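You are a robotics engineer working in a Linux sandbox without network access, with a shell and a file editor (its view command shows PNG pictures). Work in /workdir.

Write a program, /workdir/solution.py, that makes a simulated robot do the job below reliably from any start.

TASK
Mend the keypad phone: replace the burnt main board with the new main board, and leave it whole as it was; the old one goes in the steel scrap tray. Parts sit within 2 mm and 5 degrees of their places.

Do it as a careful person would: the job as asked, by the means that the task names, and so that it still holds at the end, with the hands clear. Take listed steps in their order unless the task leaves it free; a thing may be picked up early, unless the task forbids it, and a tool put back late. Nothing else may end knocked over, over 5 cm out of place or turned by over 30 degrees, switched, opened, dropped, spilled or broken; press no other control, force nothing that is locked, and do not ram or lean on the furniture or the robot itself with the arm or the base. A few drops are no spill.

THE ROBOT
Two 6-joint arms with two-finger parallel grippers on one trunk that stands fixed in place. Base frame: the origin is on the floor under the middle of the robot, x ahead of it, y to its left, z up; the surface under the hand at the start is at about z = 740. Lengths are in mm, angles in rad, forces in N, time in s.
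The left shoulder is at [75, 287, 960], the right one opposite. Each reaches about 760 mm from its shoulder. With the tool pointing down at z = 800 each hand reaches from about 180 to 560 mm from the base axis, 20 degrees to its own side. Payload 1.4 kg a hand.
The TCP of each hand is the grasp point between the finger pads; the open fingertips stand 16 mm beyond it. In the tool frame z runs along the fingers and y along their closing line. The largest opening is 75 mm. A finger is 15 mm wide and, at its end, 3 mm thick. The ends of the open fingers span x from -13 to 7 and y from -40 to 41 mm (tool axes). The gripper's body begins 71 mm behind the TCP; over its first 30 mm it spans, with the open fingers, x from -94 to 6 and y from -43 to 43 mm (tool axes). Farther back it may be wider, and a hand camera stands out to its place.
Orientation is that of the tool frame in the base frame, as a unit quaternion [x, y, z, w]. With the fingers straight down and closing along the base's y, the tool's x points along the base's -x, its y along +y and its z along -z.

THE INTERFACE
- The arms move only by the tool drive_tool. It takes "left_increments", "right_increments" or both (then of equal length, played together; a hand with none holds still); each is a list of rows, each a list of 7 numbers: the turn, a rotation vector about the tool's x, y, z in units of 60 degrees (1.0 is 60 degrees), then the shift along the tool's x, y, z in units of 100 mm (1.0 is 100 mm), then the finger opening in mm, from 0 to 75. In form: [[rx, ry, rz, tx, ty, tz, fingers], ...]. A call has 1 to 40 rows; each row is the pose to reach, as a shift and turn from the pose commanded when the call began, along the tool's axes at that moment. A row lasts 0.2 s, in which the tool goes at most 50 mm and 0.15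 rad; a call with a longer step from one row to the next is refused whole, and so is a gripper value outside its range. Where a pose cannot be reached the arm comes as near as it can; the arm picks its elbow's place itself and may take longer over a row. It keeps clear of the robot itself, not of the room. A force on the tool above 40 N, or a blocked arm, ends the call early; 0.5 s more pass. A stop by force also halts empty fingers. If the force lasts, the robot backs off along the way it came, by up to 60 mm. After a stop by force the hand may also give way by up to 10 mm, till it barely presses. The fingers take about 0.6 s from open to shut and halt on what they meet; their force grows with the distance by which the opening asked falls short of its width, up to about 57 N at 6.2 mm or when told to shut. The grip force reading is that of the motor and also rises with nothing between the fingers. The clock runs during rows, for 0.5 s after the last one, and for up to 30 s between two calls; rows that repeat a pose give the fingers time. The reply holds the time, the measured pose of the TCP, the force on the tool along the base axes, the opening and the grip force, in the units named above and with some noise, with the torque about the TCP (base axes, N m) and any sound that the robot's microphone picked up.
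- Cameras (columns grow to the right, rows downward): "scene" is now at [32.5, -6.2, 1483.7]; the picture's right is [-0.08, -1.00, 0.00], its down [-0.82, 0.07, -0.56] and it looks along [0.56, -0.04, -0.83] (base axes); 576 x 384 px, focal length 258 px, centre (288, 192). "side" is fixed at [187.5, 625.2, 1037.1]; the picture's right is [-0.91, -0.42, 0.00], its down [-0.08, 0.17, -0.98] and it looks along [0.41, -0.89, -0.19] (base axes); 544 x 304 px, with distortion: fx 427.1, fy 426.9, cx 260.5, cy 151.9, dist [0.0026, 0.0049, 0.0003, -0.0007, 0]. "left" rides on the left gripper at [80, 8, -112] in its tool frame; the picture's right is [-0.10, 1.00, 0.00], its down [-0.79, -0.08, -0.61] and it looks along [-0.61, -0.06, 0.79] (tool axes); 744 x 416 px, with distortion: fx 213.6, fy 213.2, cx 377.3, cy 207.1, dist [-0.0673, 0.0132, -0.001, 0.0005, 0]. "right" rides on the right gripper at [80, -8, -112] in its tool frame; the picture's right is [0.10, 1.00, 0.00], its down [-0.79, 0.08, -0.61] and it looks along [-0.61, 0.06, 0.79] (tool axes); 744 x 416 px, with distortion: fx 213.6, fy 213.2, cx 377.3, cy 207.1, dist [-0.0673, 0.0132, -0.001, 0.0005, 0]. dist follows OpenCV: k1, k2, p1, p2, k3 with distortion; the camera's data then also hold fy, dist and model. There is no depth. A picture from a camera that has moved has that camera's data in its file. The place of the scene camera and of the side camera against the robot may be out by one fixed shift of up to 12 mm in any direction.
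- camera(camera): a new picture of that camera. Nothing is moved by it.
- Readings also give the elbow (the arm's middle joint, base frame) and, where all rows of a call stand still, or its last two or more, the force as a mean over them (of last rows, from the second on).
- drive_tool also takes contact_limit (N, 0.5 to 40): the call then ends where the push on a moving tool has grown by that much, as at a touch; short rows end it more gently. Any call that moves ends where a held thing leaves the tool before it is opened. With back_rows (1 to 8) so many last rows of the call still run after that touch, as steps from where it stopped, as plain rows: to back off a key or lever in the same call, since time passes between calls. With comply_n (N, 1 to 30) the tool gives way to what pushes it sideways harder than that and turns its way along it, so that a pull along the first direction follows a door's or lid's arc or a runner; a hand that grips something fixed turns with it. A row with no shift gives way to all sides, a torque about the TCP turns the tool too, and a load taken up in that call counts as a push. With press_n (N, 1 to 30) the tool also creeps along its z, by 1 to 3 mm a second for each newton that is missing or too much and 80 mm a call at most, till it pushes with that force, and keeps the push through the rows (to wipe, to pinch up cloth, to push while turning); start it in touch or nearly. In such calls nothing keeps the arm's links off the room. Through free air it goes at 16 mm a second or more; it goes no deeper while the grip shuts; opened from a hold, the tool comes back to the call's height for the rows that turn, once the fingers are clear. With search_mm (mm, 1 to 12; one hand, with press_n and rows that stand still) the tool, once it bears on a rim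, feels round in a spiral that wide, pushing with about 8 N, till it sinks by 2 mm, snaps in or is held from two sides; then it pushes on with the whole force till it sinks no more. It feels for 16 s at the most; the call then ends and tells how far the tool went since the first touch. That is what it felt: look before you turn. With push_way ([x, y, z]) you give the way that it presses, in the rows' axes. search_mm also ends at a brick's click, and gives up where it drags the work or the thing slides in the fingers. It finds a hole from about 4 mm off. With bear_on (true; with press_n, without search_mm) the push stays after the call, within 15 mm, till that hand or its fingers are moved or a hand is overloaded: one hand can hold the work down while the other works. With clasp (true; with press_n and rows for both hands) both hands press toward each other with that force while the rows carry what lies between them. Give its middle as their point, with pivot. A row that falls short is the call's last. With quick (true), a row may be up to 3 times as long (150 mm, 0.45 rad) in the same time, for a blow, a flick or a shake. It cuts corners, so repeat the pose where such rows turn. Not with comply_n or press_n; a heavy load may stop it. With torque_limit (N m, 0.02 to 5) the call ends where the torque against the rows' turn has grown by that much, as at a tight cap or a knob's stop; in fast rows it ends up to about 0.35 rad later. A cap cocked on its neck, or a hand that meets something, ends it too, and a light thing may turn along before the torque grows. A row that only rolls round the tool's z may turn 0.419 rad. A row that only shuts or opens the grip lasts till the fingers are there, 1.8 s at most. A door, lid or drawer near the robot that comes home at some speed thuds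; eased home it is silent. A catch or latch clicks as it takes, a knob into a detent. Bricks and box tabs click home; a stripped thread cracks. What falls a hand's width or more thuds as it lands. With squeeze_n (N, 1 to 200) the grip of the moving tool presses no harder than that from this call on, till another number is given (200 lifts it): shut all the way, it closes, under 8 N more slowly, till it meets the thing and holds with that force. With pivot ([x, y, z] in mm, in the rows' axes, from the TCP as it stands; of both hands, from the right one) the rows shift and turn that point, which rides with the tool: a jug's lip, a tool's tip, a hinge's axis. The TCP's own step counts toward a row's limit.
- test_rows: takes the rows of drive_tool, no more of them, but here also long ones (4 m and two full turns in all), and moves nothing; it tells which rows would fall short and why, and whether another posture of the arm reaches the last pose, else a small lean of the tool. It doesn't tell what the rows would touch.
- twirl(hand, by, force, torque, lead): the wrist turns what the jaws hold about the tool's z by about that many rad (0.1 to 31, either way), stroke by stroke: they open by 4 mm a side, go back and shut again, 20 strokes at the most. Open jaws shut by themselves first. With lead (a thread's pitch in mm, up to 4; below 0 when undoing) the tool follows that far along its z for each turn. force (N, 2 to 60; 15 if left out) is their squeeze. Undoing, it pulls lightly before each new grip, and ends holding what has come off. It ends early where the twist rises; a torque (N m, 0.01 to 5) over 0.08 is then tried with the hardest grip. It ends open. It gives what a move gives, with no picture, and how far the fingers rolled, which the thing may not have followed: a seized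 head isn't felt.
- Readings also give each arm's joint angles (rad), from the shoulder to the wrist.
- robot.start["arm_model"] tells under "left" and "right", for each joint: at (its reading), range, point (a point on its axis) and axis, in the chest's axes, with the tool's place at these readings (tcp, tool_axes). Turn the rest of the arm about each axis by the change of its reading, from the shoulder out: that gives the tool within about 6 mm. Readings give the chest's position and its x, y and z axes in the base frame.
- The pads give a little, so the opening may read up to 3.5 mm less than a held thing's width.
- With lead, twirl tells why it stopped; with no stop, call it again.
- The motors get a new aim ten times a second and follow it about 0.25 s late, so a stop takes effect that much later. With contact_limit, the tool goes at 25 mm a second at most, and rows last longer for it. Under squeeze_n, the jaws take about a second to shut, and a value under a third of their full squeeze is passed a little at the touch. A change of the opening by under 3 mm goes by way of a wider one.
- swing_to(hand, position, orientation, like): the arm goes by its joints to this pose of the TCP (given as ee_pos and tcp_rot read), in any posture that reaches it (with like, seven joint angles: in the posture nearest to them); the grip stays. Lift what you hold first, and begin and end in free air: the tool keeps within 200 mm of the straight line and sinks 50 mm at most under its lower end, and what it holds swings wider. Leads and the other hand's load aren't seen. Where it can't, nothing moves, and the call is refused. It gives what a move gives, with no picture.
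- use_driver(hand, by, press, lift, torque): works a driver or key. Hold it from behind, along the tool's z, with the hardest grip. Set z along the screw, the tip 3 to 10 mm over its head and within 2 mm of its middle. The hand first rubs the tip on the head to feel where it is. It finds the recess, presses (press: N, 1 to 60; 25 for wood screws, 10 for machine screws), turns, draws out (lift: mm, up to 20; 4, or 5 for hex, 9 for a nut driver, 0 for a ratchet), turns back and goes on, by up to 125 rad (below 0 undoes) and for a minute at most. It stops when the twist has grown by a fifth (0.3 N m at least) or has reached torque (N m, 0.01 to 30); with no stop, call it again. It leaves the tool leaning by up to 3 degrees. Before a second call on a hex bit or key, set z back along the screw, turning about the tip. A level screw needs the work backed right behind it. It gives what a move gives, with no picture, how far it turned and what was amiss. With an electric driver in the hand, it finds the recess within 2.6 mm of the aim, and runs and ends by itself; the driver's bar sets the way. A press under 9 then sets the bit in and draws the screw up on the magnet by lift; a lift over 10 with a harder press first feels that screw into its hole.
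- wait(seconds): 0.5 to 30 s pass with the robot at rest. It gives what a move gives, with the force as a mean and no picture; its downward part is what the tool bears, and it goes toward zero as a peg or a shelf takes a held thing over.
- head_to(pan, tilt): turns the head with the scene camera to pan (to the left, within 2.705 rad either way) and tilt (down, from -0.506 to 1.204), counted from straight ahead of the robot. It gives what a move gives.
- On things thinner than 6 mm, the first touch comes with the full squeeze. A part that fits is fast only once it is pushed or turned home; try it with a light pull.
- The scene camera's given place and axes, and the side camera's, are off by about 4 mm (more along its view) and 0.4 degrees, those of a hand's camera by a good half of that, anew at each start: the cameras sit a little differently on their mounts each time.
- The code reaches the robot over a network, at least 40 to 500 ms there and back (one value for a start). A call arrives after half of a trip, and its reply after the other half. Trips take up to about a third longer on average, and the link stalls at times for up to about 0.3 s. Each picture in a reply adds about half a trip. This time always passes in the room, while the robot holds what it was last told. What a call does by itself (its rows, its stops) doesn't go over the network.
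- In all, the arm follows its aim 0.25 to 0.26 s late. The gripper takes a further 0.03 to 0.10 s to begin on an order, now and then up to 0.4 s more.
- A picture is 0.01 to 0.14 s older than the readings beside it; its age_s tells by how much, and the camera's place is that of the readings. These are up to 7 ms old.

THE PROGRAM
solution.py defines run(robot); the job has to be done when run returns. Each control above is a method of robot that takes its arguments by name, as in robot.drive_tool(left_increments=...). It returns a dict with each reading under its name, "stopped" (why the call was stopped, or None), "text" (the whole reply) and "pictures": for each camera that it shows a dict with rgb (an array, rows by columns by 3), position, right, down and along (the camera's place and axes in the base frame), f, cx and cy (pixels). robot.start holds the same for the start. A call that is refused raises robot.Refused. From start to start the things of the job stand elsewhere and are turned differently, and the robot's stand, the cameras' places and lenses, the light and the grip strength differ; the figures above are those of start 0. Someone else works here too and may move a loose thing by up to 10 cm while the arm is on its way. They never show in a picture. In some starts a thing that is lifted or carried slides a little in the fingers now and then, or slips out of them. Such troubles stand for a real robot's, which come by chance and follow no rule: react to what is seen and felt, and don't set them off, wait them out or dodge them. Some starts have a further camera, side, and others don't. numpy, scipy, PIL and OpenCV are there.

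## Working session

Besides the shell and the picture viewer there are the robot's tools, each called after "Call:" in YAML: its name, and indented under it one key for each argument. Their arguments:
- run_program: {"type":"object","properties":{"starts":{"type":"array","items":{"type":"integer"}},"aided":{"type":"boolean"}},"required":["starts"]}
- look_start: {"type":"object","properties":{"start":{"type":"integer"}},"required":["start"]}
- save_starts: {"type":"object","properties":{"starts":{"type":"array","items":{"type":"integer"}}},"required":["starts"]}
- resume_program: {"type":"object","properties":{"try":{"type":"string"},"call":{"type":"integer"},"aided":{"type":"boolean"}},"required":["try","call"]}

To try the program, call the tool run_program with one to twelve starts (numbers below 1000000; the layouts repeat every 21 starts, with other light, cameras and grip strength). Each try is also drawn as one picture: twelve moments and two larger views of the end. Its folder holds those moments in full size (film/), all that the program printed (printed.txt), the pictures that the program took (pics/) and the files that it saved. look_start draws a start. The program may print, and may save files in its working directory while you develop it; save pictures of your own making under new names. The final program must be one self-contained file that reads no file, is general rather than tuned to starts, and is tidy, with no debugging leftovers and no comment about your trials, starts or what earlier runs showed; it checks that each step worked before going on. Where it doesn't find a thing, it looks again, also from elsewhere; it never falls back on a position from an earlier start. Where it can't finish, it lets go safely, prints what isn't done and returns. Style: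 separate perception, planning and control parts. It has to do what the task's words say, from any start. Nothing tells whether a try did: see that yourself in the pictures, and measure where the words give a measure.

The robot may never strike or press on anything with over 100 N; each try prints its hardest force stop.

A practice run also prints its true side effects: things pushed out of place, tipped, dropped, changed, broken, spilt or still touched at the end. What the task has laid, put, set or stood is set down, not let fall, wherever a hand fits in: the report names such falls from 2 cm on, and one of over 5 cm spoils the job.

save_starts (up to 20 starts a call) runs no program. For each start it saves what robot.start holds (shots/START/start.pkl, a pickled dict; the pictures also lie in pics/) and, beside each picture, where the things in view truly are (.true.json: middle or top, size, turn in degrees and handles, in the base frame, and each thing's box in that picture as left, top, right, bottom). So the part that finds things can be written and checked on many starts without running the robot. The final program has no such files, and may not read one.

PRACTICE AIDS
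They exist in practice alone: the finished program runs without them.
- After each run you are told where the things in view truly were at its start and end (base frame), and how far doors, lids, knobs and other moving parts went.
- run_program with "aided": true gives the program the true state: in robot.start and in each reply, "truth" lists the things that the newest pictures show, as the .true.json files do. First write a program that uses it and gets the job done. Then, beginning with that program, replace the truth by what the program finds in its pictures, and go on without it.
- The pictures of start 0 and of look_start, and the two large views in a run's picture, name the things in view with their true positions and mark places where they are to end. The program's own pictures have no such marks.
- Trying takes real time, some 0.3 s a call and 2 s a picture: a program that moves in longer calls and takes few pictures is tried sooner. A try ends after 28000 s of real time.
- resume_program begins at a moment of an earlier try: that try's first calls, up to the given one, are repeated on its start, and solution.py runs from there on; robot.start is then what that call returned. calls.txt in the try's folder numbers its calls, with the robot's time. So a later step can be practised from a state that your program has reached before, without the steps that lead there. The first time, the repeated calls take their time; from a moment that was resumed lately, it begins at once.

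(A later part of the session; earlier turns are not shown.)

View /workdir/tmp/m0.png

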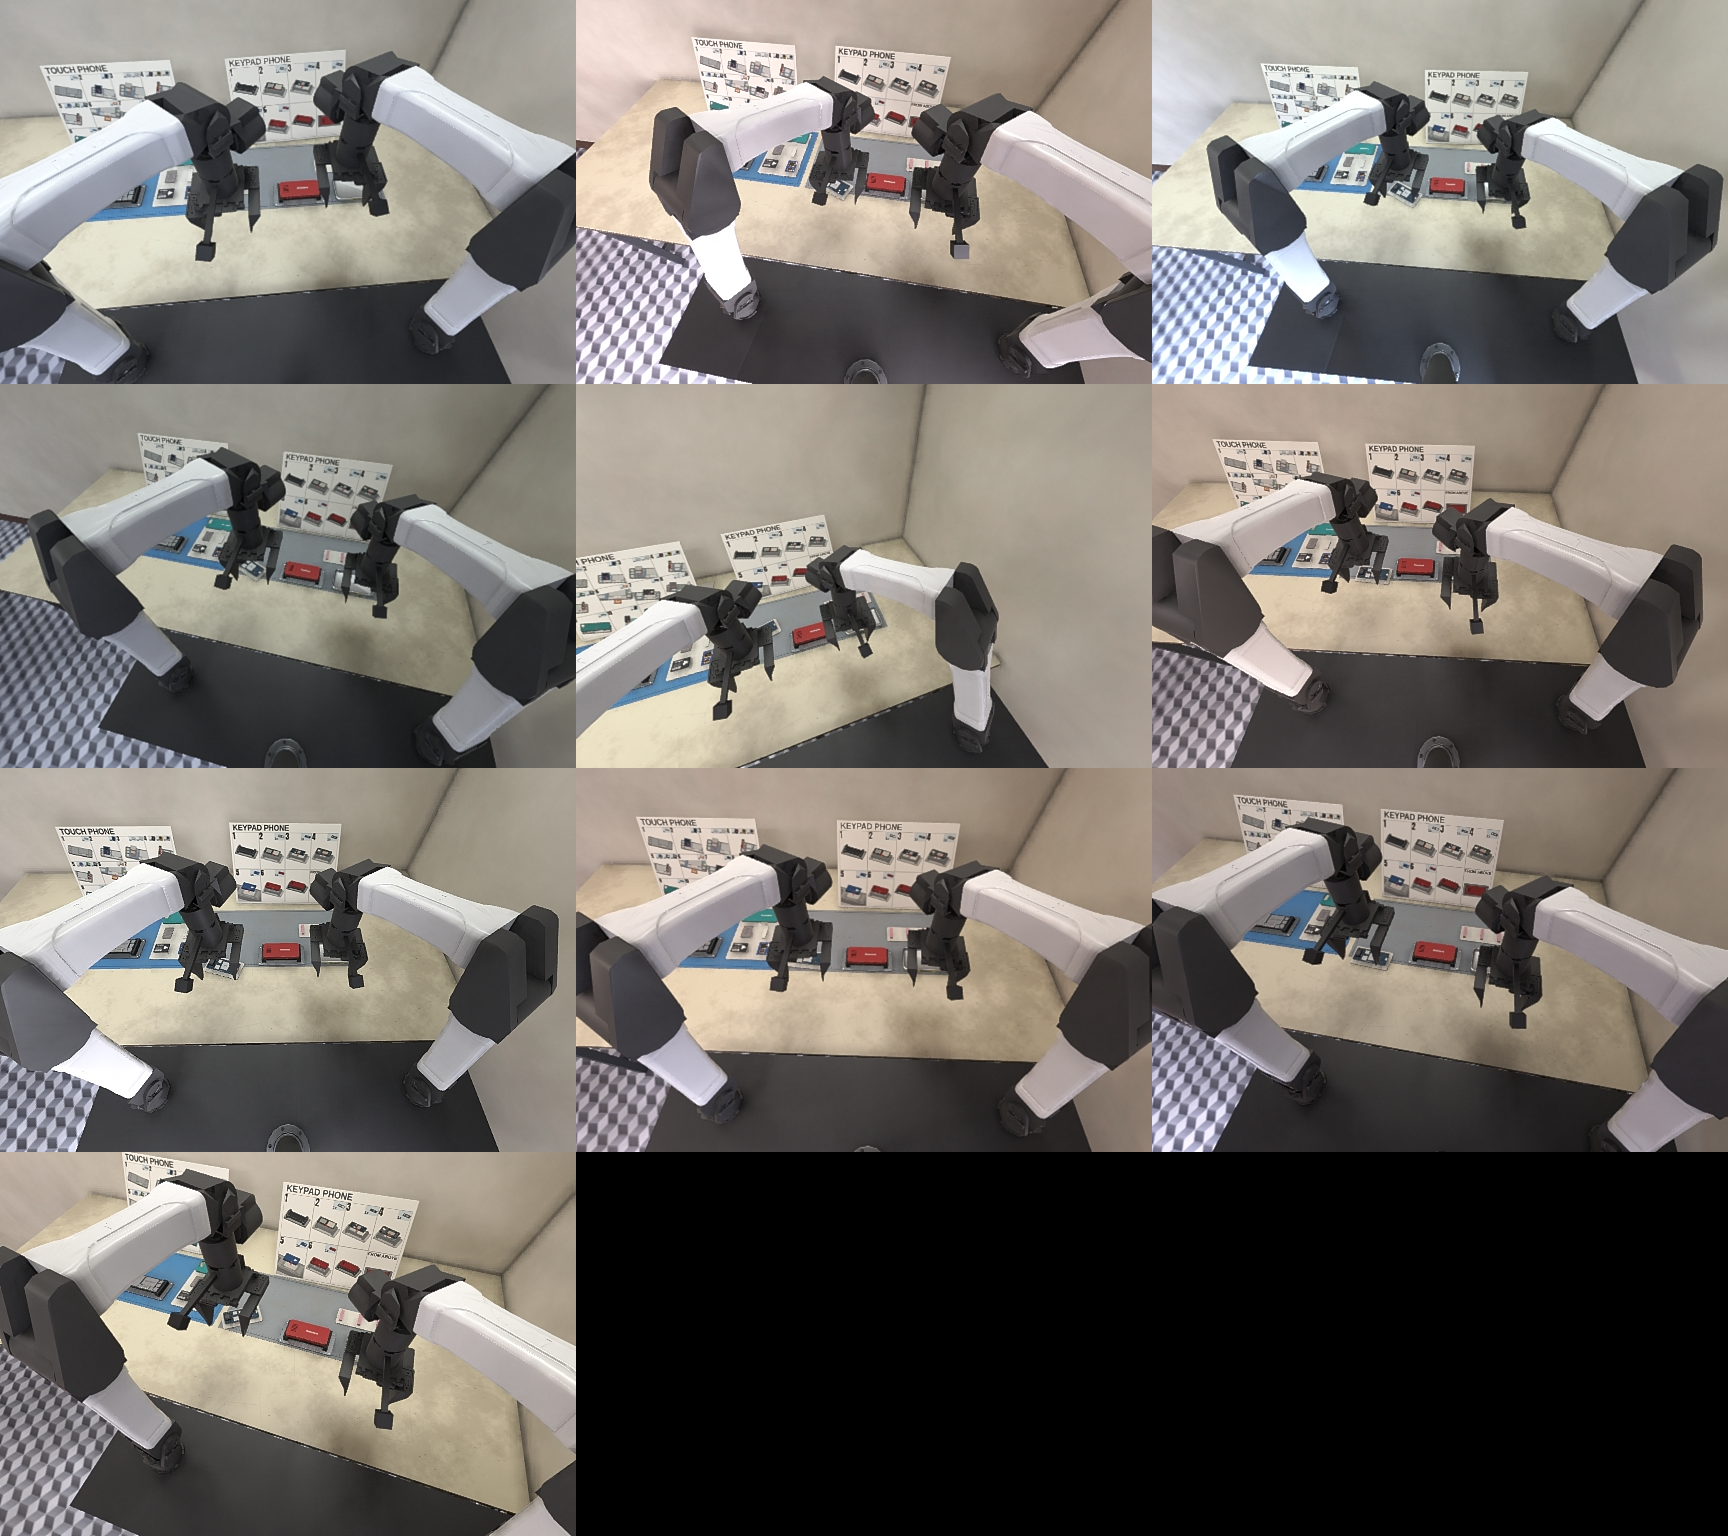

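View /workdir/tmp/m1.png

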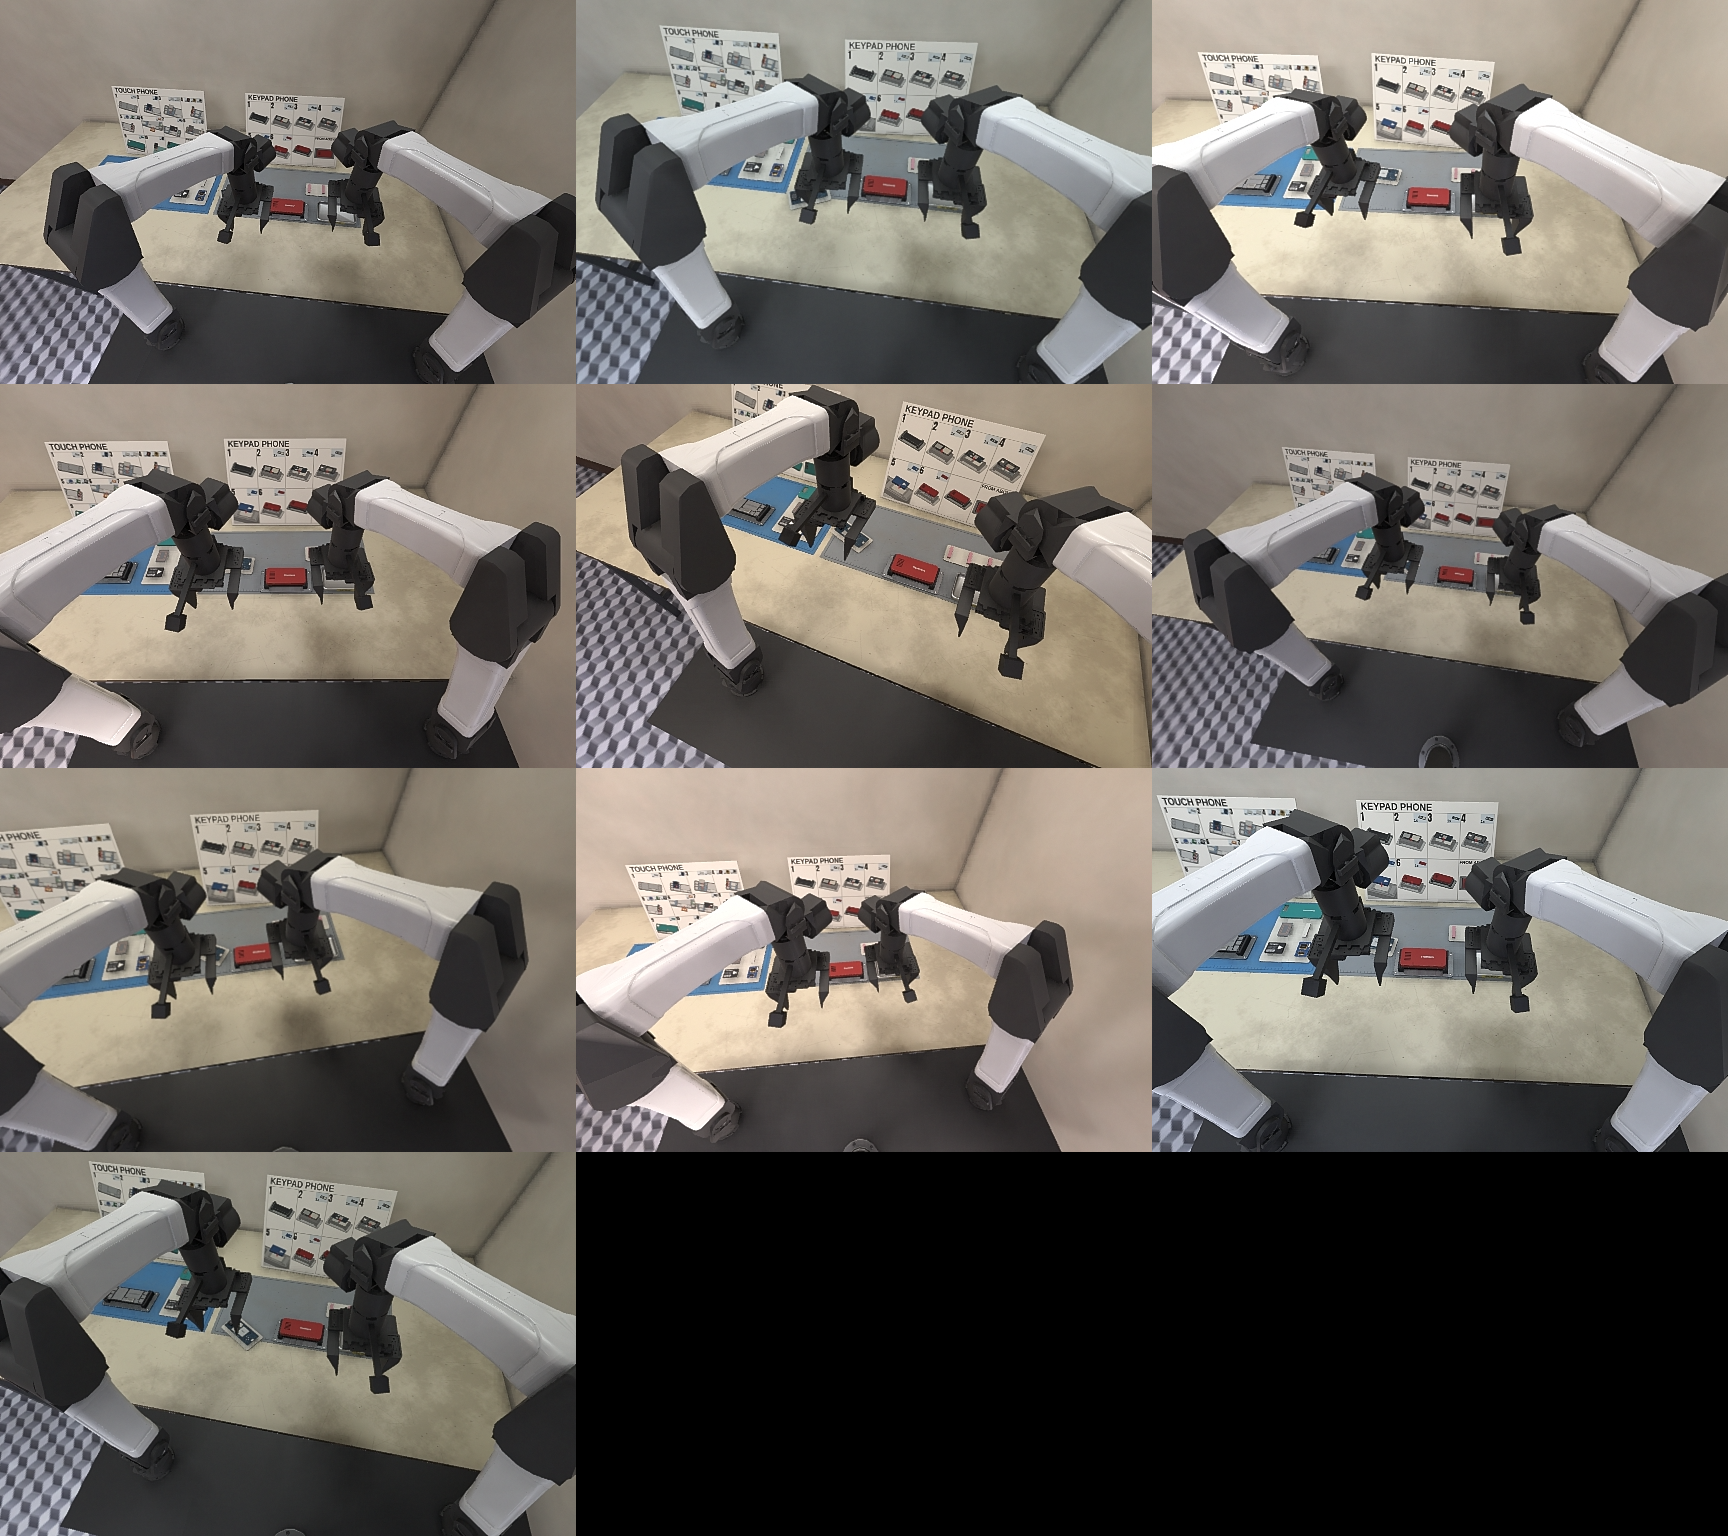

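```bash
cd /workdir; python3 -c "
import json,glob,pickle
for i in range(20):
    T={}
    for f in glob.glob(f'shots/{i}/pics/*.true.json'):
        for t in json.load(open(f))['things']:
            T[(t['name'],tuple(t.get('centre',t.get('top'))))]=t
    d=pickle.load(open(f'shots/{i}/start.pkl','rb'))
    print('---',i,d['left_ee_pos'],d['right_ee_pos'],d['chest position'],d['head pan, tilt'],d['pictures']['scene']['position'],d['pictures']['scene']['f'],d['pictures']['left']['f'],d['pictures']['right']['f'], d['pictures']['left']['rgb'].shape)
    for k,t in sorted(T.items()): print('   ',k,t['size'],t['yaw'])
"
```

```text
--- 0 [257.7, 88.4, 1022.5] [297.4, -150.8, 1027.4] [-0.0, 0.1, 960.0] [-0.079, 0.974] [  32.5   -6.2 1483.7] 258.2 213.6 213.6 (416, 744, 3)
    ('blue main board', (538.0, 277.0, 755.0)) [36.0, 54.0, 3.0] -90.0
    ('front shell', (507.0, -85.0, 769.0)) [127.0, 59.0, 6.0] -90.0
    ('new main board', (559.0, 146.0, 758.0)) [114.0, 50.0, 9.0] -93.0
    ('parts stand', (559.0, 146.0, 748.0)) [130.0, 70.0, 12.0] -93.0
    ('parts stand', (625.0, -255.0, 748.0)) [200.0, 64.0, 12.0] -90.0
    ('red back cover', (507.0, -85.0, 776.0)) [128.0, 60.0, 11.0] -90.0
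    ('scrap', (512.0, -280.0, 746.0)) [144.0, 84.0] -90.0
    ('steel scrap tray', (512.0, -280.0, 751.0)) [150.0, 90.0, 18.0] -90.0
--- 1 [313.2, 114.0, 965.4] [252.8, -101.0, 1009.0] [0.1, 0.0, 960.0] [0.157, 1.014] [  28.9   11.9 1480.6] 237.5 213.6 213.6 (416, 744, 3)
    ('blue main board', (538.0, 377.0, 755.0)) [36.0, 54.0, 3.0] -90.0
    ('front shell', (507.0, 15.0, 769.0)) [127.0, 59.0, 6.0] -90.0
    ('new main board', (485.0, 201.0, 758.0)) [114.0, 50.0, 9.0] -113.0
    ('parts stand', (485.0, 201.0, 748.0)) [130.0, 70.0, 12.0] -113.0
    ('red back cover', (507.0, 15.0, 776.0)) [128.0, 60.0, 11.0] -90.0
    ('scrap', (512.0, -180.0, 746.0)) [144.0, 84.0] -90.0
    ('steel scrap tray', (512.0, -180.0, 751.0)) [150.0, 90.0, 18.0] -90.0
--- 2 [307.0, 133.5, 999.0] [306.3, -130.8, 965.1] [0.1, 0.1, 960.0] [0.084, 0.998] [  30.6    6.5 1481.7] 215.9 213.6 213.6 (416, 744, 3)
    ('blue main board', (538.0, 377.0, 755.0)) [36.0, 54.0, 3.0] -90.0
    ('front shell', (507.0, 15.0, 769.0)) [127.0, 59.0, 6.0] -90.0
    ('new main board', (471.0, 182.0, 758.0)) [114.0, 50.0, 9.0] -117.0
    ('parts stand', (471.0, 182.0, 748.0)) [130.0, 70.0, 12.0] -117.0
    ('parts stand', (625.0, -155.0, 748.0)) [200.0, 64.0, 12.0] -90.0
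    ('red back cover', (507.0, 15.0, 776.0)) [128.0, 60.0, 11.0] -90.0
    ('scrap', (512.0, -180.0, 746.0)) [144.0, 84.0] -90.0
    ('steel scrap tray', (512.0, -180.0, 751.0)) [150.0, 90.0, 18.0] -90.0
--- 3 [291.4, 162.8, 1025.3] [314.5, -110.6, 964.7] [-0.2, 0.1, 959.9] [0.223, 0.99] [  29.7   17.2 1482.5] 221.0 213.6 213.6 (416, 744, 3)
    ('front shell', (507.0, 65.0, 769.0)) [127.0, 59.0, 6.0] -90.0
    ('new main board', (498.0, 275.0, 758.0)) [114.0, 50.0, 9.0] -115.0
    ('parts stand', (498.0, 275.0, 748.0)) [130.0, 70.0, 12.0] -115.0
    ('parts stand', (625.0, -105.0, 748.0)) [200.0, 64.0, 12.0] -90.0
    ('red back cover', (507.0, 65.0, 776.0)) [128.0, 60.0, 11.0] -90.0
    ('scrap', (512.0, -130.0, 746.0)) [144.0, 84.0] -90.0
    ('steel scrap tray', (512.0, -130.0, 751.0)) [150.0, 90.0, 18.0] -90.0
--- 4 [297.7, 152.7, 965.2] [320.4, -95.3, 964.5] [0.1, -0.2, 960.0] [-0.326, 0.784] [  39.9  -29.1 1499.8] 217.3 213.6 213.6 (416, 744, 3)
    ('black phone battery', (538.0, 459.0, 757.0)) [52.0, 38.0, 5.0] -90.0
    ('blue main board', (538.0, 377.0, 755.0)) [36.0, 54.0, 3.0] -90.0
    ('front shell', (507.0, 15.0, 769.0)) [127.0, 59.0, 6.0] -90.0
    ('new main board', (584.0, 199.0, 758.0)) [114.0, 50.0, 9.0] -73.0
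    ('parts stand', (584.0, 199.0, 748.0)) [130.0, 70.0, 12.0] -73.0
    ('parts stand', (625.0, -155.0, 748.0)) [200.0, 64.0, 12.0] -90.0
    ('red back cover', (507.0, 15.0, 776.0)) [128.0, 60.0, 11.0] -90.0
    ('scrap', (512.0, -180.0, 746.0)) [144.0, 84.0] -90.0
    ('steel scrap tray', (512.0, -180.0, 751.0)) [150.0, 90.0, 18.0] -90.0
    ('white speaker cover', (612.0, 389.0, 752.0)) [14.0, 55.0, 6.0] -90.0
--- 5 [328.4, 220.0, 964.7] [266.9, -57.4, 964.4] [-0.1, 0.3, 959.9] [0.047, 1.009] [  30.1    3.5 1480.9] 226.5 213.6 213.6 (416, 744, 3)
    ('black phone battery', (538.0, 559.0, 757.0)) [52.0, 38.0, 5.0] -90.0
    ('blue main board', (538.0, 477.0, 755.0)) [36.0, 54.0, 3.0] -90.0
    ('front shell', (507.0, 115.0, 769.0)) [127.0, 59.0, 6.0] -90.0
    ('new main board', (479.0, 274.0, 758.0)) [114.0, 50.0, 9.0] -94.0
    ('parts stand', (479.0, 274.0, 748.0)) [130.0, 70.0, 12.0] -94.0
    ('parts stand', (625.0, -55.0, 748.0)) [200.0, 64.0, 12.0] -90.0
    ('red back cover', (507.0, 115.0, 776.0)) [128.0, 60.0, 11.0] -90.0
    ('scrap', (512.0, -80.0, 746.0)) [144.0, 84.0] -90.0
    ('steel scrap tray', (512.0, -80.0, 751.0)) [150.0, 90.0, 18.0] -90.0
    ('white speaker cover', (612.0, 489.0, 752.0)) [14.0, 55.0, 6.0] -90.0
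--- 6 [293.1, 161.2, 991.8] [311.0, -121.2, 964.7] [0.1, 0.1, 959.8] [-0.017, 1.004] [ 3.0500e+01 -1.3000e+00  1.4813e+03] 234.9 213.6 213.6 (416, 744, 3)
    ('blue main board', (538.0, 377.0, 755.0)) [36.0, 54.0, 3.0] -90.0
    ('front shell', (507.0, 15.0, 769.0)) [127.0, 59.0, 6.0] -90.0
    ('new main board', (460.0, 221.0, 758.0)) [114.0, 50.0, 9.0] -108.0
    ('parts stand', (460.0, 221.0, 748.0)) [130.0, 70.0, 12.0] -108.0
    ('parts stand', (625.0, -155.0, 748.0)) [200.0, 64.0, 12.0] -90.0
    ('red back cover', (507.0, 15.0, 776.0)) [128.0, 60.0, 11.0] -90.0
    ('scrap', (512.0, -180.0, 746.0)) [144.0, 84.0] -90.0
    ('steel scrap tray', (512.0, -180.0, 751.0)) [150.0, 90.0, 18.0] -90.0
--- 7 [299.8, 146.6, 989.6] [305.5, -133.0, 965.0] [0.1, -0.1, 960.2] [0.038, 0.983] [  32.     3.  1482.9] 257.9 213.6 213.6 (416, 744, 3)
    ('blue main board', (538.0, 377.0, 755.0)) [36.0, 54.0, 3.0] -90.0
    ('front shell', (507.0, 15.0, 769.0)) [127.0, 59.0, 6.0] -90.0
    ('new main board', (504.0, 222.0, 758.0)) [114.0, 50.0, 9.0] -96.0
    ('parts stand', (504.0, 222.0, 748.0)) [130.0, 70.0, 12.0] -96.0
    ('parts stand', (625.0, -155.0, 748.0)) [200.0, 64.0, 12.0] -90.0
    ('red back cover', (507.0, 15.0, 776.0)) [128.0, 60.0, 11.0] -90.0
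    ('scrap', (512.0, -180.0, 746.0)) [144.0, 84.0] -90.0
    ('steel scrap tray', (512.0, -180.0, 751.0)) [150.0, 90.0, 18.0] -90.0
--- 8 [310.3, 243.4, 999.4] [264.7, -64.1, 965.3] [-0.2, -0.1, 960.0] [0.168, 0.977] [  31.3   13.1 1483.3] 261.7 213.6 213.6 (416, 744, 3)
    ('blue main board', (538.0, 477.0, 755.0)) [36.0, 54.0, 3.0] -90.0
    ('front shell', (507.0, 115.0, 769.0)) [127.0, 59.0, 6.0] -90.0
    ('new main board', (465.0, 322.0, 758.0)) [114.0, 50.0, 9.0] -94.0
    ('parts stand', (465.0, 322.0, 748.0)) [130.0, 70.0, 12.0] -94.0
    ('parts stand', (625.0, -55.0, 748.0)) [200.0, 64.0, 12.0] -90.0
    ('red back cover', (507.0, 115.0, 776.0)) [128.0, 60.0, 11.0] -90.0
    ('scrap', (512.0, -80.0, 746.0)) [144.0, 84.0] -90.0
    ('steel scrap tray', (512.0, -80.0, 751.0)) [150.0, 90.0, 18.0] -90.0
--- 9 [307.4, 247.7, 1017.5] [267.8, -54.0, 964.4] [0.0, 0.1, 959.9] [0.309, 1.012] [  26.3   23.1 1480.7] 274.7 213.6 213.6 (416, 744, 3)
    ('blue main board', (538.0, 477.0, 755.0)) [36.0, 54.0, 3.0] -90.0
    ('front shell', (507.0, 115.0, 769.0)) [127.0, 59.0, 6.0] -90.0
    ('new main board', (521.0, 347.0, 758.0)) [114.0, 50.0, 9.0] -57.0
    ('parts stand', (521.0, 347.0, 748.0)) [130.0, 70.0, 12.0] -57.0
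    ('parts stand', (625.0, -55.0, 748.0)) [200.0, 64.0, 12.0] -90.0
    ('red back cover', (507.0, 115.0, 776.0)) [128.0, 60.0, 11.0] -90.0
    ('scrap', (512.0, -80.0, 746.0)) [144.0, 84.0] -90.0
    ('steel scrap tray', (512.0, -80.0, 751.0)) [150.0, 90.0, 18.0] -90.0
--- 10 [299.5, 147.8, 965.1] [312.8, -115.1, 989.9] [-0.0, -0.1, 959.9] [0.101, 0.915] [  36.3    8.4 1488.5] 217.5 213.6 213.6 (416, 744, 3)
    ('blue main board', (538.0, 427.0, 755.0)) [36.0, 54.0, 3.0] -90.0
    ('front shell', (507.0, 65.0, 769.0)) [127.0, 59.0, 6.0] -90.0
    ('new main board', (574.0, 290.0, 758.0)) [114.0, 50.0, 9.0] -66.0
    ('parts stand', (574.0, 290.0, 748.0)) [130.0, 70.0, 12.0] -66.0
    ('parts stand', (625.0, -105.0, 748.0)) [200.0, 64.0, 12.0] -90.0
    ('red back cover', (507.0, 65.0, 776.0)) [128.0, 60.0, 11.0] -90.0
    ('scrap', (512.0, -130.0, 746.0)) [144.0, 84.0] -90.0
    ('steel scrap tray', (512.0, -130.0, 751.0)) [150.0, 90.0, 18.0] -90.0
--- 11 [309.0, 125.0, 965.2] [313.5, -112.4, 964.7] [0.1, 0.0, 960.0] [0.136, 1.004] [  29.8   10.5 1481.4] 271.3 213.6 213.6 (416, 744, 3)
    ('blue main board', (538.0, 377.0, 755.0)) [36.0, 54.0, 3.0] -90.0
    ('front shell', (507.0, 15.0, 769.0)) [127.0, 59.0, 6.0] -90.0
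    ('new main board', (460.0, 248.0, 758.0)) [114.0, 50.0, 9.0] -66.0
    ('parts stand', (460.0, 248.0, 748.0)) [130.0, 70.0, 12.0] -66.0
    ('parts stand', (625.0, -155.0, 748.0)) [200.0, 64.0, 12.0] -90.0
    ('red back cover', (507.0, 15.0, 776.0)) [128.0, 60.0, 11.0] -90.0
    ('scrap', (512.0, -180.0, 746.0)) [144.0, 84.0] -90.0
    ('steel scrap tray', (512.0, -180.0, 751.0)) [150.0, 90.0, 18.0] -90.0
--- 12 [325.7, 225.2, 965.0] [264.7, -70.5, 1007.3] [0.0, -0.1, 960.1] [0.054, 0.956] [  33.8    4.3 1485.1] 265.2 213.6 213.6 (416, 744, 3)
    ('black phone battery', (538.0, 509.0, 757.0)) [52.0, 38.0, 5.0] -90.0
    ('blue main board', (538.0, 427.0, 755.0)) [36.0, 54.0, 3.0] -90.0
    ('front shell', (507.0, 65.0, 769.0)) [127.0, 59.0, 6.0] -90.0
    ('new main board', (609.0, 240.0, 758.0)) [114.0, 50.0, 9.0] -96.0
    ('parts stand', (609.0, 240.0, 748.0)) [130.0, 70.0, 12.0] -96.0
    ('parts stand', (610.0, 475.0, 748.0)) [150.0, 226.0, 12.0] -90.0
    ('parts stand', (625.0, -105.0, 748.0)) [200.0, 64.0, 12.0] -90.0
    ('red back cover', (507.0, 65.0, 776.0)) [128.0, 60.0, 11.0] -90.0
    ('scrap', (512.0, -130.0, 746.0)) [144.0, 84.0] -90.0
    ('steel scrap tray', (512.0, -130.0, 751.0)) [150.0, 90.0, 18.0] -90.0
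    ('white speaker cover', (612.0, 439.0, 752.0)) [14.0, 55.0, 6.0] -90.0
--- 13 [287.3, 167.1, 1003.9] [319.5, -98.7, 964.7] [-0.1, -0.1, 960.0] [-0.003, 0.976] [ 3.2600e+01 -3.0000e-01  1.4835e+03] 257.6 213.6 213.6 (416, 744, 3)
    ('blue main board', (538.0, 377.0, 755.0)) [36.0, 54.0, 3.0] -90.0
    ('front shell', (507.0, 15.0, 769.0)) [127.0, 59.0, 6.0] -90.0
    ('new main board', (576.0, 193.0, 758.0)) [114.0, 50.0, 9.0] -94.0
    ('parts stand', (576.0, 193.0, 748.0)) [130.0, 70.0, 12.0] -94.0
    ('parts stand', (625.0, -155.0, 748.0)) [200.0, 64.0, 12.0] -90.0
    ('red back cover', (507.0, 15.0, 776.0)) [128.0, 60.0, 11.0] -90.0
    ('scrap', (512.0, -180.0, 746.0)) [144.0, 84.0] -90.0
    ('steel scrap tray', (512.0, -180.0, 751.0)) [150.0, 90.0, 18.0] -90.0
--- 14 [326.0, 225.3, 1013.3] [257.3, -92.2, 1001.4] [0.1, 0.1, 960.1] [0.386, 1.018] [  24.    28.4 1480.3] 287.0 213.6 213.6 (416, 744, 3)
    ('black phone battery', (538.0, 509.0, 757.0)) [52.0, 38.0, 5.0] -90.0
    ('blue main board', (538.0, 427.0, 755.0)) [36.0, 54.0, 3.0] -90.0
    ('front shell', (507.0, 65.0, 769.0)) [127.0, 59.0, 6.0] -90.0
    ('new main board', (573.0, 294.0, 758.0)) [114.0, 50.0, 9.0] -111.0
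    ('parts stand', (573.0, 294.0, 748.0)) [130.0, 70.0, 12.0] -111.0
    ('parts stand', (625.0, -105.0, 748.0)) [200.0, 64.0, 12.0] -90.0
    ('red back cover', (507.0, 65.0, 776.0)) [128.0, 60.0, 11.0] -90.0
    ('scrap', (512.0, -130.0, 746.0)) [144.0, 84.0] -90.0
    ('steel scrap tray', (512.0, -130.0, 751.0)) [150.0, 90.0, 18.0] -90.0
    ('white speaker cover', (612.0, 439.0, 752.0)) [14.0, 55.0, 6.0] -90.0
--- 15 [289.6, 166.3, 1003.7] [306.9, -129.4, 964.8] [0.0, 0.0, 960.0] [0.15, 0.99] [  30.7   11.6 1482.4] 214.7 213.6 213.6 (416, 744, 3)
    ('blue main board', (538.0, 377.0, 755.0)) [36.0, 54.0, 3.0] -90.0
    ('front shell', (507.0, 15.0, 769.0)) [127.0, 59.0, 6.0] -90.0
    ('new main board', (565.0, 240.0, 758.0)) [114.0, 50.0, 9.0] -129.0
    ('parts stand', (565.0, 240.0, 748.0)) [130.0, 70.0, 12.0] -129.0
    ('parts stand', (625.0, -155.0, 748.0)) [200.0, 64.0, 12.0] -90.0
    ('red back cover', (507.0, 15.0, 776.0)) [128.0, 60.0, 11.0] -90.0
    ('scrap', (512.0, -180.0, 746.0)) [144.0, 84.0] -90.0
    ('steel scrap tray', (512.0, -180.0, 751.0)) [150.0, 90.0, 18.0] -90.0
--- 16 [300.3, 147.8, 965.4] [316.3, -99.7, 964.1] [0.1, -0.1, 960.1] [-0.154, 1.007] [  29.4  -11.8 1481.1] 259.7 213.6 213.6 (416, 744, 3)
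    ('black phone battery', (538.0, 459.0, 757.0)) [52.0, 38.0, 5.0] -90.0
    ('blue main board', (538.0, 377.0, 755.0)) [36.0, 54.0, 3.0] -90.0
    ('front shell', (507.0, 15.0, 769.0)) [127.0, 59.0, 6.0] -90.0
    ('new main board', (558.0, 173.0, 758.0)) [114.0, 50.0, 9.0] -121.0
    ('parts stand', (558.0, 173.0, 748.0)) [130.0, 70.0, 12.0] -121.0
    ('parts stand', (625.0, -155.0, 748.0)) [200.0, 64.0, 12.0] -90.0
    ('red back cover', (507.0, 15.0, 776.0)) [128.0, 60.0, 11.0] -90.0
    ('scrap', (512.0, -180.0, 746.0)) [144.0, 84.0] -90.0
    ('steel scrap tray', (512.0, -180.0, 751.0)) [150.0, 90.0, 18.0] -90.0
    ('white speaker cover', (612.0, 389.0, 752.0)) [14.0, 55.0, 6.0] -90.0
--- 17 [253.9, 97.7, 1019.8] [313.2, -114.7, 964.5] [-0.2, -0.1, 959.9] [-0.098, 0.935] [  35.1   -7.9 1486.8] 220.9 213.6 213.6 (416, 744, 3)
    ('front shell', (507.0, 15.0, 769.0)) [127.0, 59.0, 6.0] -90.0
    ('new main board', (549.0, 209.0, 758.0)) [114.0, 50.0, 9.0] -117.0
    ('parts stand', (549.0, 209.0, 748.0)) [130.0, 70.0, 12.0] -117.0
    ('parts stand', (625.0, -155.0, 748.0)) [200.0, 64.0, 12.0] -90.0
    ('red back cover', (507.0, 15.0, 776.0)) [128.0, 60.0, 11.0] -90.0
    ('scrap', (512.0, -180.0, 746.0)) [144.0, 84.0] -90.0
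    ('steel scrap tray', (512.0, -180.0, 751.0)) [150.0, 90.0, 18.0] -90.0
--- 18 [294.7, 157.0, 1017.9] [315.4, -100.8, 964.6] [-0.1, -0.0, 960.0] [0.038, 0.977] [  32.5    3.1 1483.5] 299.6 213.6 213.6 (416, 744, 3)
    ('blue main board', (538.0, 427.0, 755.0)) [36.0, 54.0, 3.0] -90.0
    ('front shell', (507.0, 65.0, 769.0)) [127.0, 59.0, 6.0] -90.0
    ('new main board', (573.0, 219.0, 758.0)) [114.0, 50.0, 9.0] -100.0
    ('parts stand', (573.0, 219.0, 748.0)) [130.0, 70.0, 12.0] -100.0
    ('parts stand', (625.0, -105.0, 748.0)) [200.0, 64.0, 12.0] -90.0
    ('red back cover', (507.0, 65.0, 776.0)) [128.0, 60.0, 11.0] -90.0
    ('scrap', (512.0, -130.0, 746.0)) [144.0, 84.0] -90.0
    ('steel scrap tray', (512.0, -130.0, 751.0)) [150.0, 90.0, 18.0] -90.0
--- 19 [319.6, 224.7, 1005.3] [268.3, -57.3, 1001.0] [-0.1, -0.1, 959.9] [0.188, 1.014] [  28.4   14.2 1480.5] 271.0 213.6 213.6 (416, 744, 3)
    ('black phone battery', (538.0, 509.0, 757.0)) [52.0, 38.0, 5.0] -90.0
    ('blue main board', (538.0, 427.0, 755.0)) [36.0, 54.0, 3.0] -90.0
    ('front shell', (507.0, 65.0, 769.0)) [127.0, 59.0, 6.0] -90.0
    ('new main board', (480.0, 255.0, 758.0)) [114.0, 50.0, 9.0] -124.0
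    ('parts stand', (480.0, 255.0, 748.0)) [130.0, 70.0, 12.0] -124.0
    ('parts stand', (625.0, -105.0, 748.0)) [200.0, 64.0, 12.0] -90.0
    ('red back cover', (507.0, 65.0, 776.0)) [128.0, 60.0, 11.0] -90.0
    ('scrap', (512.0, -130.0, 746.0)) [144.0, 84.0] -90.0
    ('steel scrap tray', (512.0, -130.0, 751.0)) [150.0, 90.0, 18.0] -90.0
    ('white speaker cover', (612.0, 439.0, 752.0)) [14.0, 55.0, 6.0] -90.0
```

```bash
cd /workdir; mkdir -p dev; cat > dev/base.py <<'EOF'
import numpy as np, cv2, pickle, time
from scipy.spatial.transform import Rotation as Rot

DOWN = np.array([[-1.,0,0],[0,1,0],[0,0,-1]])
def rz(a): return Rot.from_euler('z',a,degrees=True).as_matrix()
def ry(a): return Rot.from_euler('y',a,degrees=True).as_matrix()
def rx(a): return Rot.from_euler('x',a,degrees=True).as_matrix()
LOG=[]
class Arm:
    def __init__(s, robot, side):
        s.robot=robot; s.side=side; s.read(robot.start)
        s.cp=s.p.copy(); s.cR=s.R.copy(); s.g=75.
    def read(s,r):
        s.r=r; s.p=np.array(r[s.side+'_ee_pos']); s.R=Rot.from_quat(r[s.side+'_tcp_rot']).as_matrix()
        s.F=np.array(r[s.side+'_force']); s.w=r[s.side+'_grip_width']; s.gf=r[s.side+'_grasp_force']; s.q=np.array(r[s.side+'_joint angles'])
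    def rows(s,p,R,g,step=30,ang=0.1,hold=0):
        d=s.cR.T@(np.array(p,float)-s.cp); rv=Rot.from_matrix(s.cR.T@R).as_rotvec()
        n=max(1,int(np.ceil(max(np.linalg.norm(d)/step,np.linalg.norm(rv)/ang))))
        n=min(n,40-hold)
        rows=[[*(rv*k/n/(np.pi/3)),*(d*k/n/100),g] for k in range(1,n+1)]
        return [[float(x) for x in r] for r in rows+[rows[-1]]*hold]
    def go(s,p=None,R=None,g=None,step=30,ang=0.1,hold=0,tag='',**kw):
        p=s.cp if p is None else np.array(p,float); R=s.cR if R is None else R; g=s.g if g is None else g
        r=s.robot.drive_tool(**{s.side+'_increments':s.rows(p,R,g,step,ang,hold)},**kw)
        s.read(r); s.g=g; s.cp=p.copy(); s.cR=R.copy()
        print(tag,s.side,'t',r['clock'],'cmd',np.round(p,1),'err',np.round(s.p-p,1),'rot',np.round(np.degrees(Rot.from_matrix(s.R@R.T).as_rotvec()),1),'F',s.F,'w',s.w,s.gf,'q',s.q,'stop',r['stopped'],list(r['pictures']))
        return r
def snap(robot,cam,tag,arm=None):
    r=robot.camera(camera=cam)
    LOG.append((tag,cam,r, None if arm is None else arm.r))
    pickle.dump(LOG,open('log.pkl','wb'))
    return r
EOF
cat > dev/e1.py <<'EOF'
def run(robot):
    L=Arm(robot,'left'); R=Arm(robot,'right')
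    r=L.go([330,330,1000]); print(r['text']); print(r.keys())
    r=R.go([330,-330,1000]); print(r['text'])
    r=snap(robot,'scene','a'); print(r['text']); print(r.keys())
    R.go([480,-85,900]); snap(robot,'right','b',R)
    R.go([507,-85,850]); snap(robot,'right','b',R)
    R.go([507,-85,815]); snap(robot,'right','b',R)
    R.go([560,-85,830]); snap(robot,'right','b',R)
    R.go([560,-85,900]); 
    R.go([620,-60,900],ry(-45)@DOWN); snap(robot,'right','c',R)
    R.go([620,-160,900],ry(-45)@DOWN); snap(robot,'right','c',R)
    R.go([620,20,900],ry(-45)@DOWN); snap(robot,'right','c',R)
    R.go([600,-255,860],DOWN); snap(robot,'right','d',R)
    R.go([512,-280,860],DOWN); snap(robot,'right','d',R)
    R.go([400,-330,950],DOWN)
    L.go([559,146,850],DOWN); snap(robot,'left','d',L)
    L.go([559,146,800],DOWN); snap(robot,'left','d',L)
    L.go([559,146,900],DOWN)
EOF
cat dev/base.py dev/e1.py > solution.py
```

```text
(no output)
```

Call:
run_program:
  starts: [0]
  aided: true

```text
start 0: the program ran to its end; ended at 31 s after 28 calls; force stops 0; side effects: none; picture: runs/002_start0/film.png
truly, at the start (base frame, mm): new main board middle [559.0, 146.0, 758.0], turned -93.0 degrees; front shell middle [507.0, -85.0, 769.0], turned -90.0 degrees; red back cover middle [507.0, -85.0, 776.0], turned -90.0 degrees; scrap top [512.0, -280.0, 746.0], turned -90.0 degrees; steel scrap tray middle [512.0, -280.0, 751.0], turned -90.0 degrees; parts stand middle [559.0, 146.0, 748.0], turned -93.0 degrees; blue main board middle [538.0, 277.0, 755.0], turned -90.0 degrees; parts stand middle [625.0, -255.0, 748.0], turned -90.0 degrees
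truly, at the end (base frame, mm): new main board middle [559.0, 146.0, 758.0], turned -93.0 degrees; front shell middle [507.0, -85.0, 769.0], turned -90.0 degrees; red back cover middle [507.0, -85.0, 776.0], turned -90.0 degrees; scrap top [512.0, -280.0, 746.0], turned -90.0 degrees; parts stand middle [559.0, 146.0, 748.0], turned -93.0 degrees; blue main board middle [538.0, 277.0, 755.0], turned -90.0 degrees; white speaker cover middle [612.0, 289.0, 752.0], turned -90.0 degrees; black phone battery middle [538.0, 359.0, 757.0], turned -90.0 degrees; parts stand middle [610.0, 325.0, 748.0], turned -90.0 degrees; steel scrap tray middle [512.0, -280.0, 751.0], turned -90.0 degrees; grey board cover middle [612.0, 355.0, 753.0], turned -90.0 degrees; teal back cover middle [692.0, 325.0, 751.0], turned -90.0 degrees; parts stand middle [625.0, -255.0, 748.0], turned -90.0 degrees; phone frame middle [545.0, 525.0, 765.0], turned -90.0 degrees; leaflet middle [858.0, -79.0, 873.0], turned -87.0 degrees
0, 0.0, 1.0]]
head pan, tilt: [-0.079, 0.974]
taken
dict_keys(['stopped', 'text', 'taken', 'truth', 'pictures'])
 right t 7.7 cmd [480. -85. 900.] err [-11.8 -20.2   9.5] rot [ 0.1 -0.5  0.1] F [-2.4 -0.9 -0.6] w 74.8 0.1 q [0.405 1.016 0.    0.593 1.529 1.567 0.403] stop None []
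 right t 9.0 cmd [507. -85. 850.] err [-12.  -18.8  12.6] rot [ 0.1 -0.7 -0.1] F [-5.9 -2.3  0.4] w 74.8 0.1 q [0.387 1.241 0.    0.34  1.552 1.567 0.387] stop None []
 right t 10.3 cmd [507. -85. 815.] err [-10.7 -17.5   8. ] rot [ 0.1 -0.5 -0.1] F [-10.4  -3.3   0. ] w 74.8 0.1 q [0.389 1.203 0.    0.574 1.361 1.567 0.389] stop None []
 right t 11.5 cmd [560. -85. 830.] err [-55.3 -17.4  -1.9] rot [ 0.2 -0.8 -0.1] F [-3.  -1.5  1.6] w 74.8 0.1 q [0.382 1.33  0.    0.3   1.501 1.567 0.384] stop None []
 right t 12.6 cmd [560. -85. 900.] err [-58.5 -18.7 -66. ] rot [ 0.  -0.3 -0.1] F [-1.2  0.5 -1. ] w 74.8 0.0 q [0.382 1.33  0.    0.276 1.534 1.567 0.382] stop None []
 right t 14.9 cmd [620. -60. 900.] err [-56.1 -20.5 -66. ] rot [ 0.4 -0.3 -0.3] F [ 5.   2.4 -0.2] w 74.8 0.0 q [0.483 0.742 0.    1.553 0.117 1.908 0.361] stop None []
 right t 16.7 cmd [ 620. -160.  900.] err [-57.2 -19.  -65.8] rot [ 0.1 -0.4 -0.5] F [ 6.1  2.  -1. ] w 74.8 0.0 q [ 0.284  0.611  0.     1.791 -0.031  1.775  0.208] stop None []
 right t 18.8 cmd [620.  20. 900.] err [-55.4 -21.5 -58.9] rot [ 0.5 -0.8  0.1] F [-7.4 -6.6 -0.8] w 74.8 0.0 q [0.621 0.89  0.    1.246 0.307 1.997 0.468] stop None []
 right t 21.8 cmd [ 600. -255.  860.] err [-54.4 -19.5 -59.6] rot [ 0.  -0.8 -0.1] F [-6.8  0.2  1. ] w 74.8 0.1 q [0.049 1.309 0.    0.452 1.367 1.573 0.051] stop None []
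 right t 23.5 cmd [ 512. -280.  860.] err [-54.6 -18.3 -66.6] rot [-0.1 -0.3 -0.1] F [ 5.4 -0.3 -0.9] w 74.8 0.1 q [0.005 0.813 0.    1.436 0.887 1.573 0.007] stop None []
 right t 25.7 cmd [ 400. -330.  950.] err [-55.5 -20.3 -65.6] rot [-0.3 -0.7 -0.1] F [4.  0.  0.3] w 74.8 0.1 q [-0.15   0.279  0.     1.89   0.96   1.576 -0.148] stop None []
 left t 28.1 cmd [559. 146. 850.] err [-50.3  40.4  31.7] rot [ 0.2  0.5 -0.2] F [-8.6  2.6 -1.3] w 74.9 0.0 q [0.227 1.147 0.    0.452 1.55  1.573 0.223] stop None []
 left t 29.4 cmd [559. 146. 800.] err [-49.   39.   30.1] rot [ 0.1  0.2 -0.2] F [ 1.9 -0.5  0.4] w 74.9 0.0 q [0.229 1.107 0.    0.737 1.302 1.571 0.225] stop None []
 left t 31.2 cmd [559. 146. 900.] err [-50.6  39.4 -13.5] rot [ 0.  -0.5 -0.3] F [ 9.9 -2.1  0.6] w 74.9 0.1 q [0.23  1.107 0.    0.508 1.518 1.573 0.225] stop None []
```

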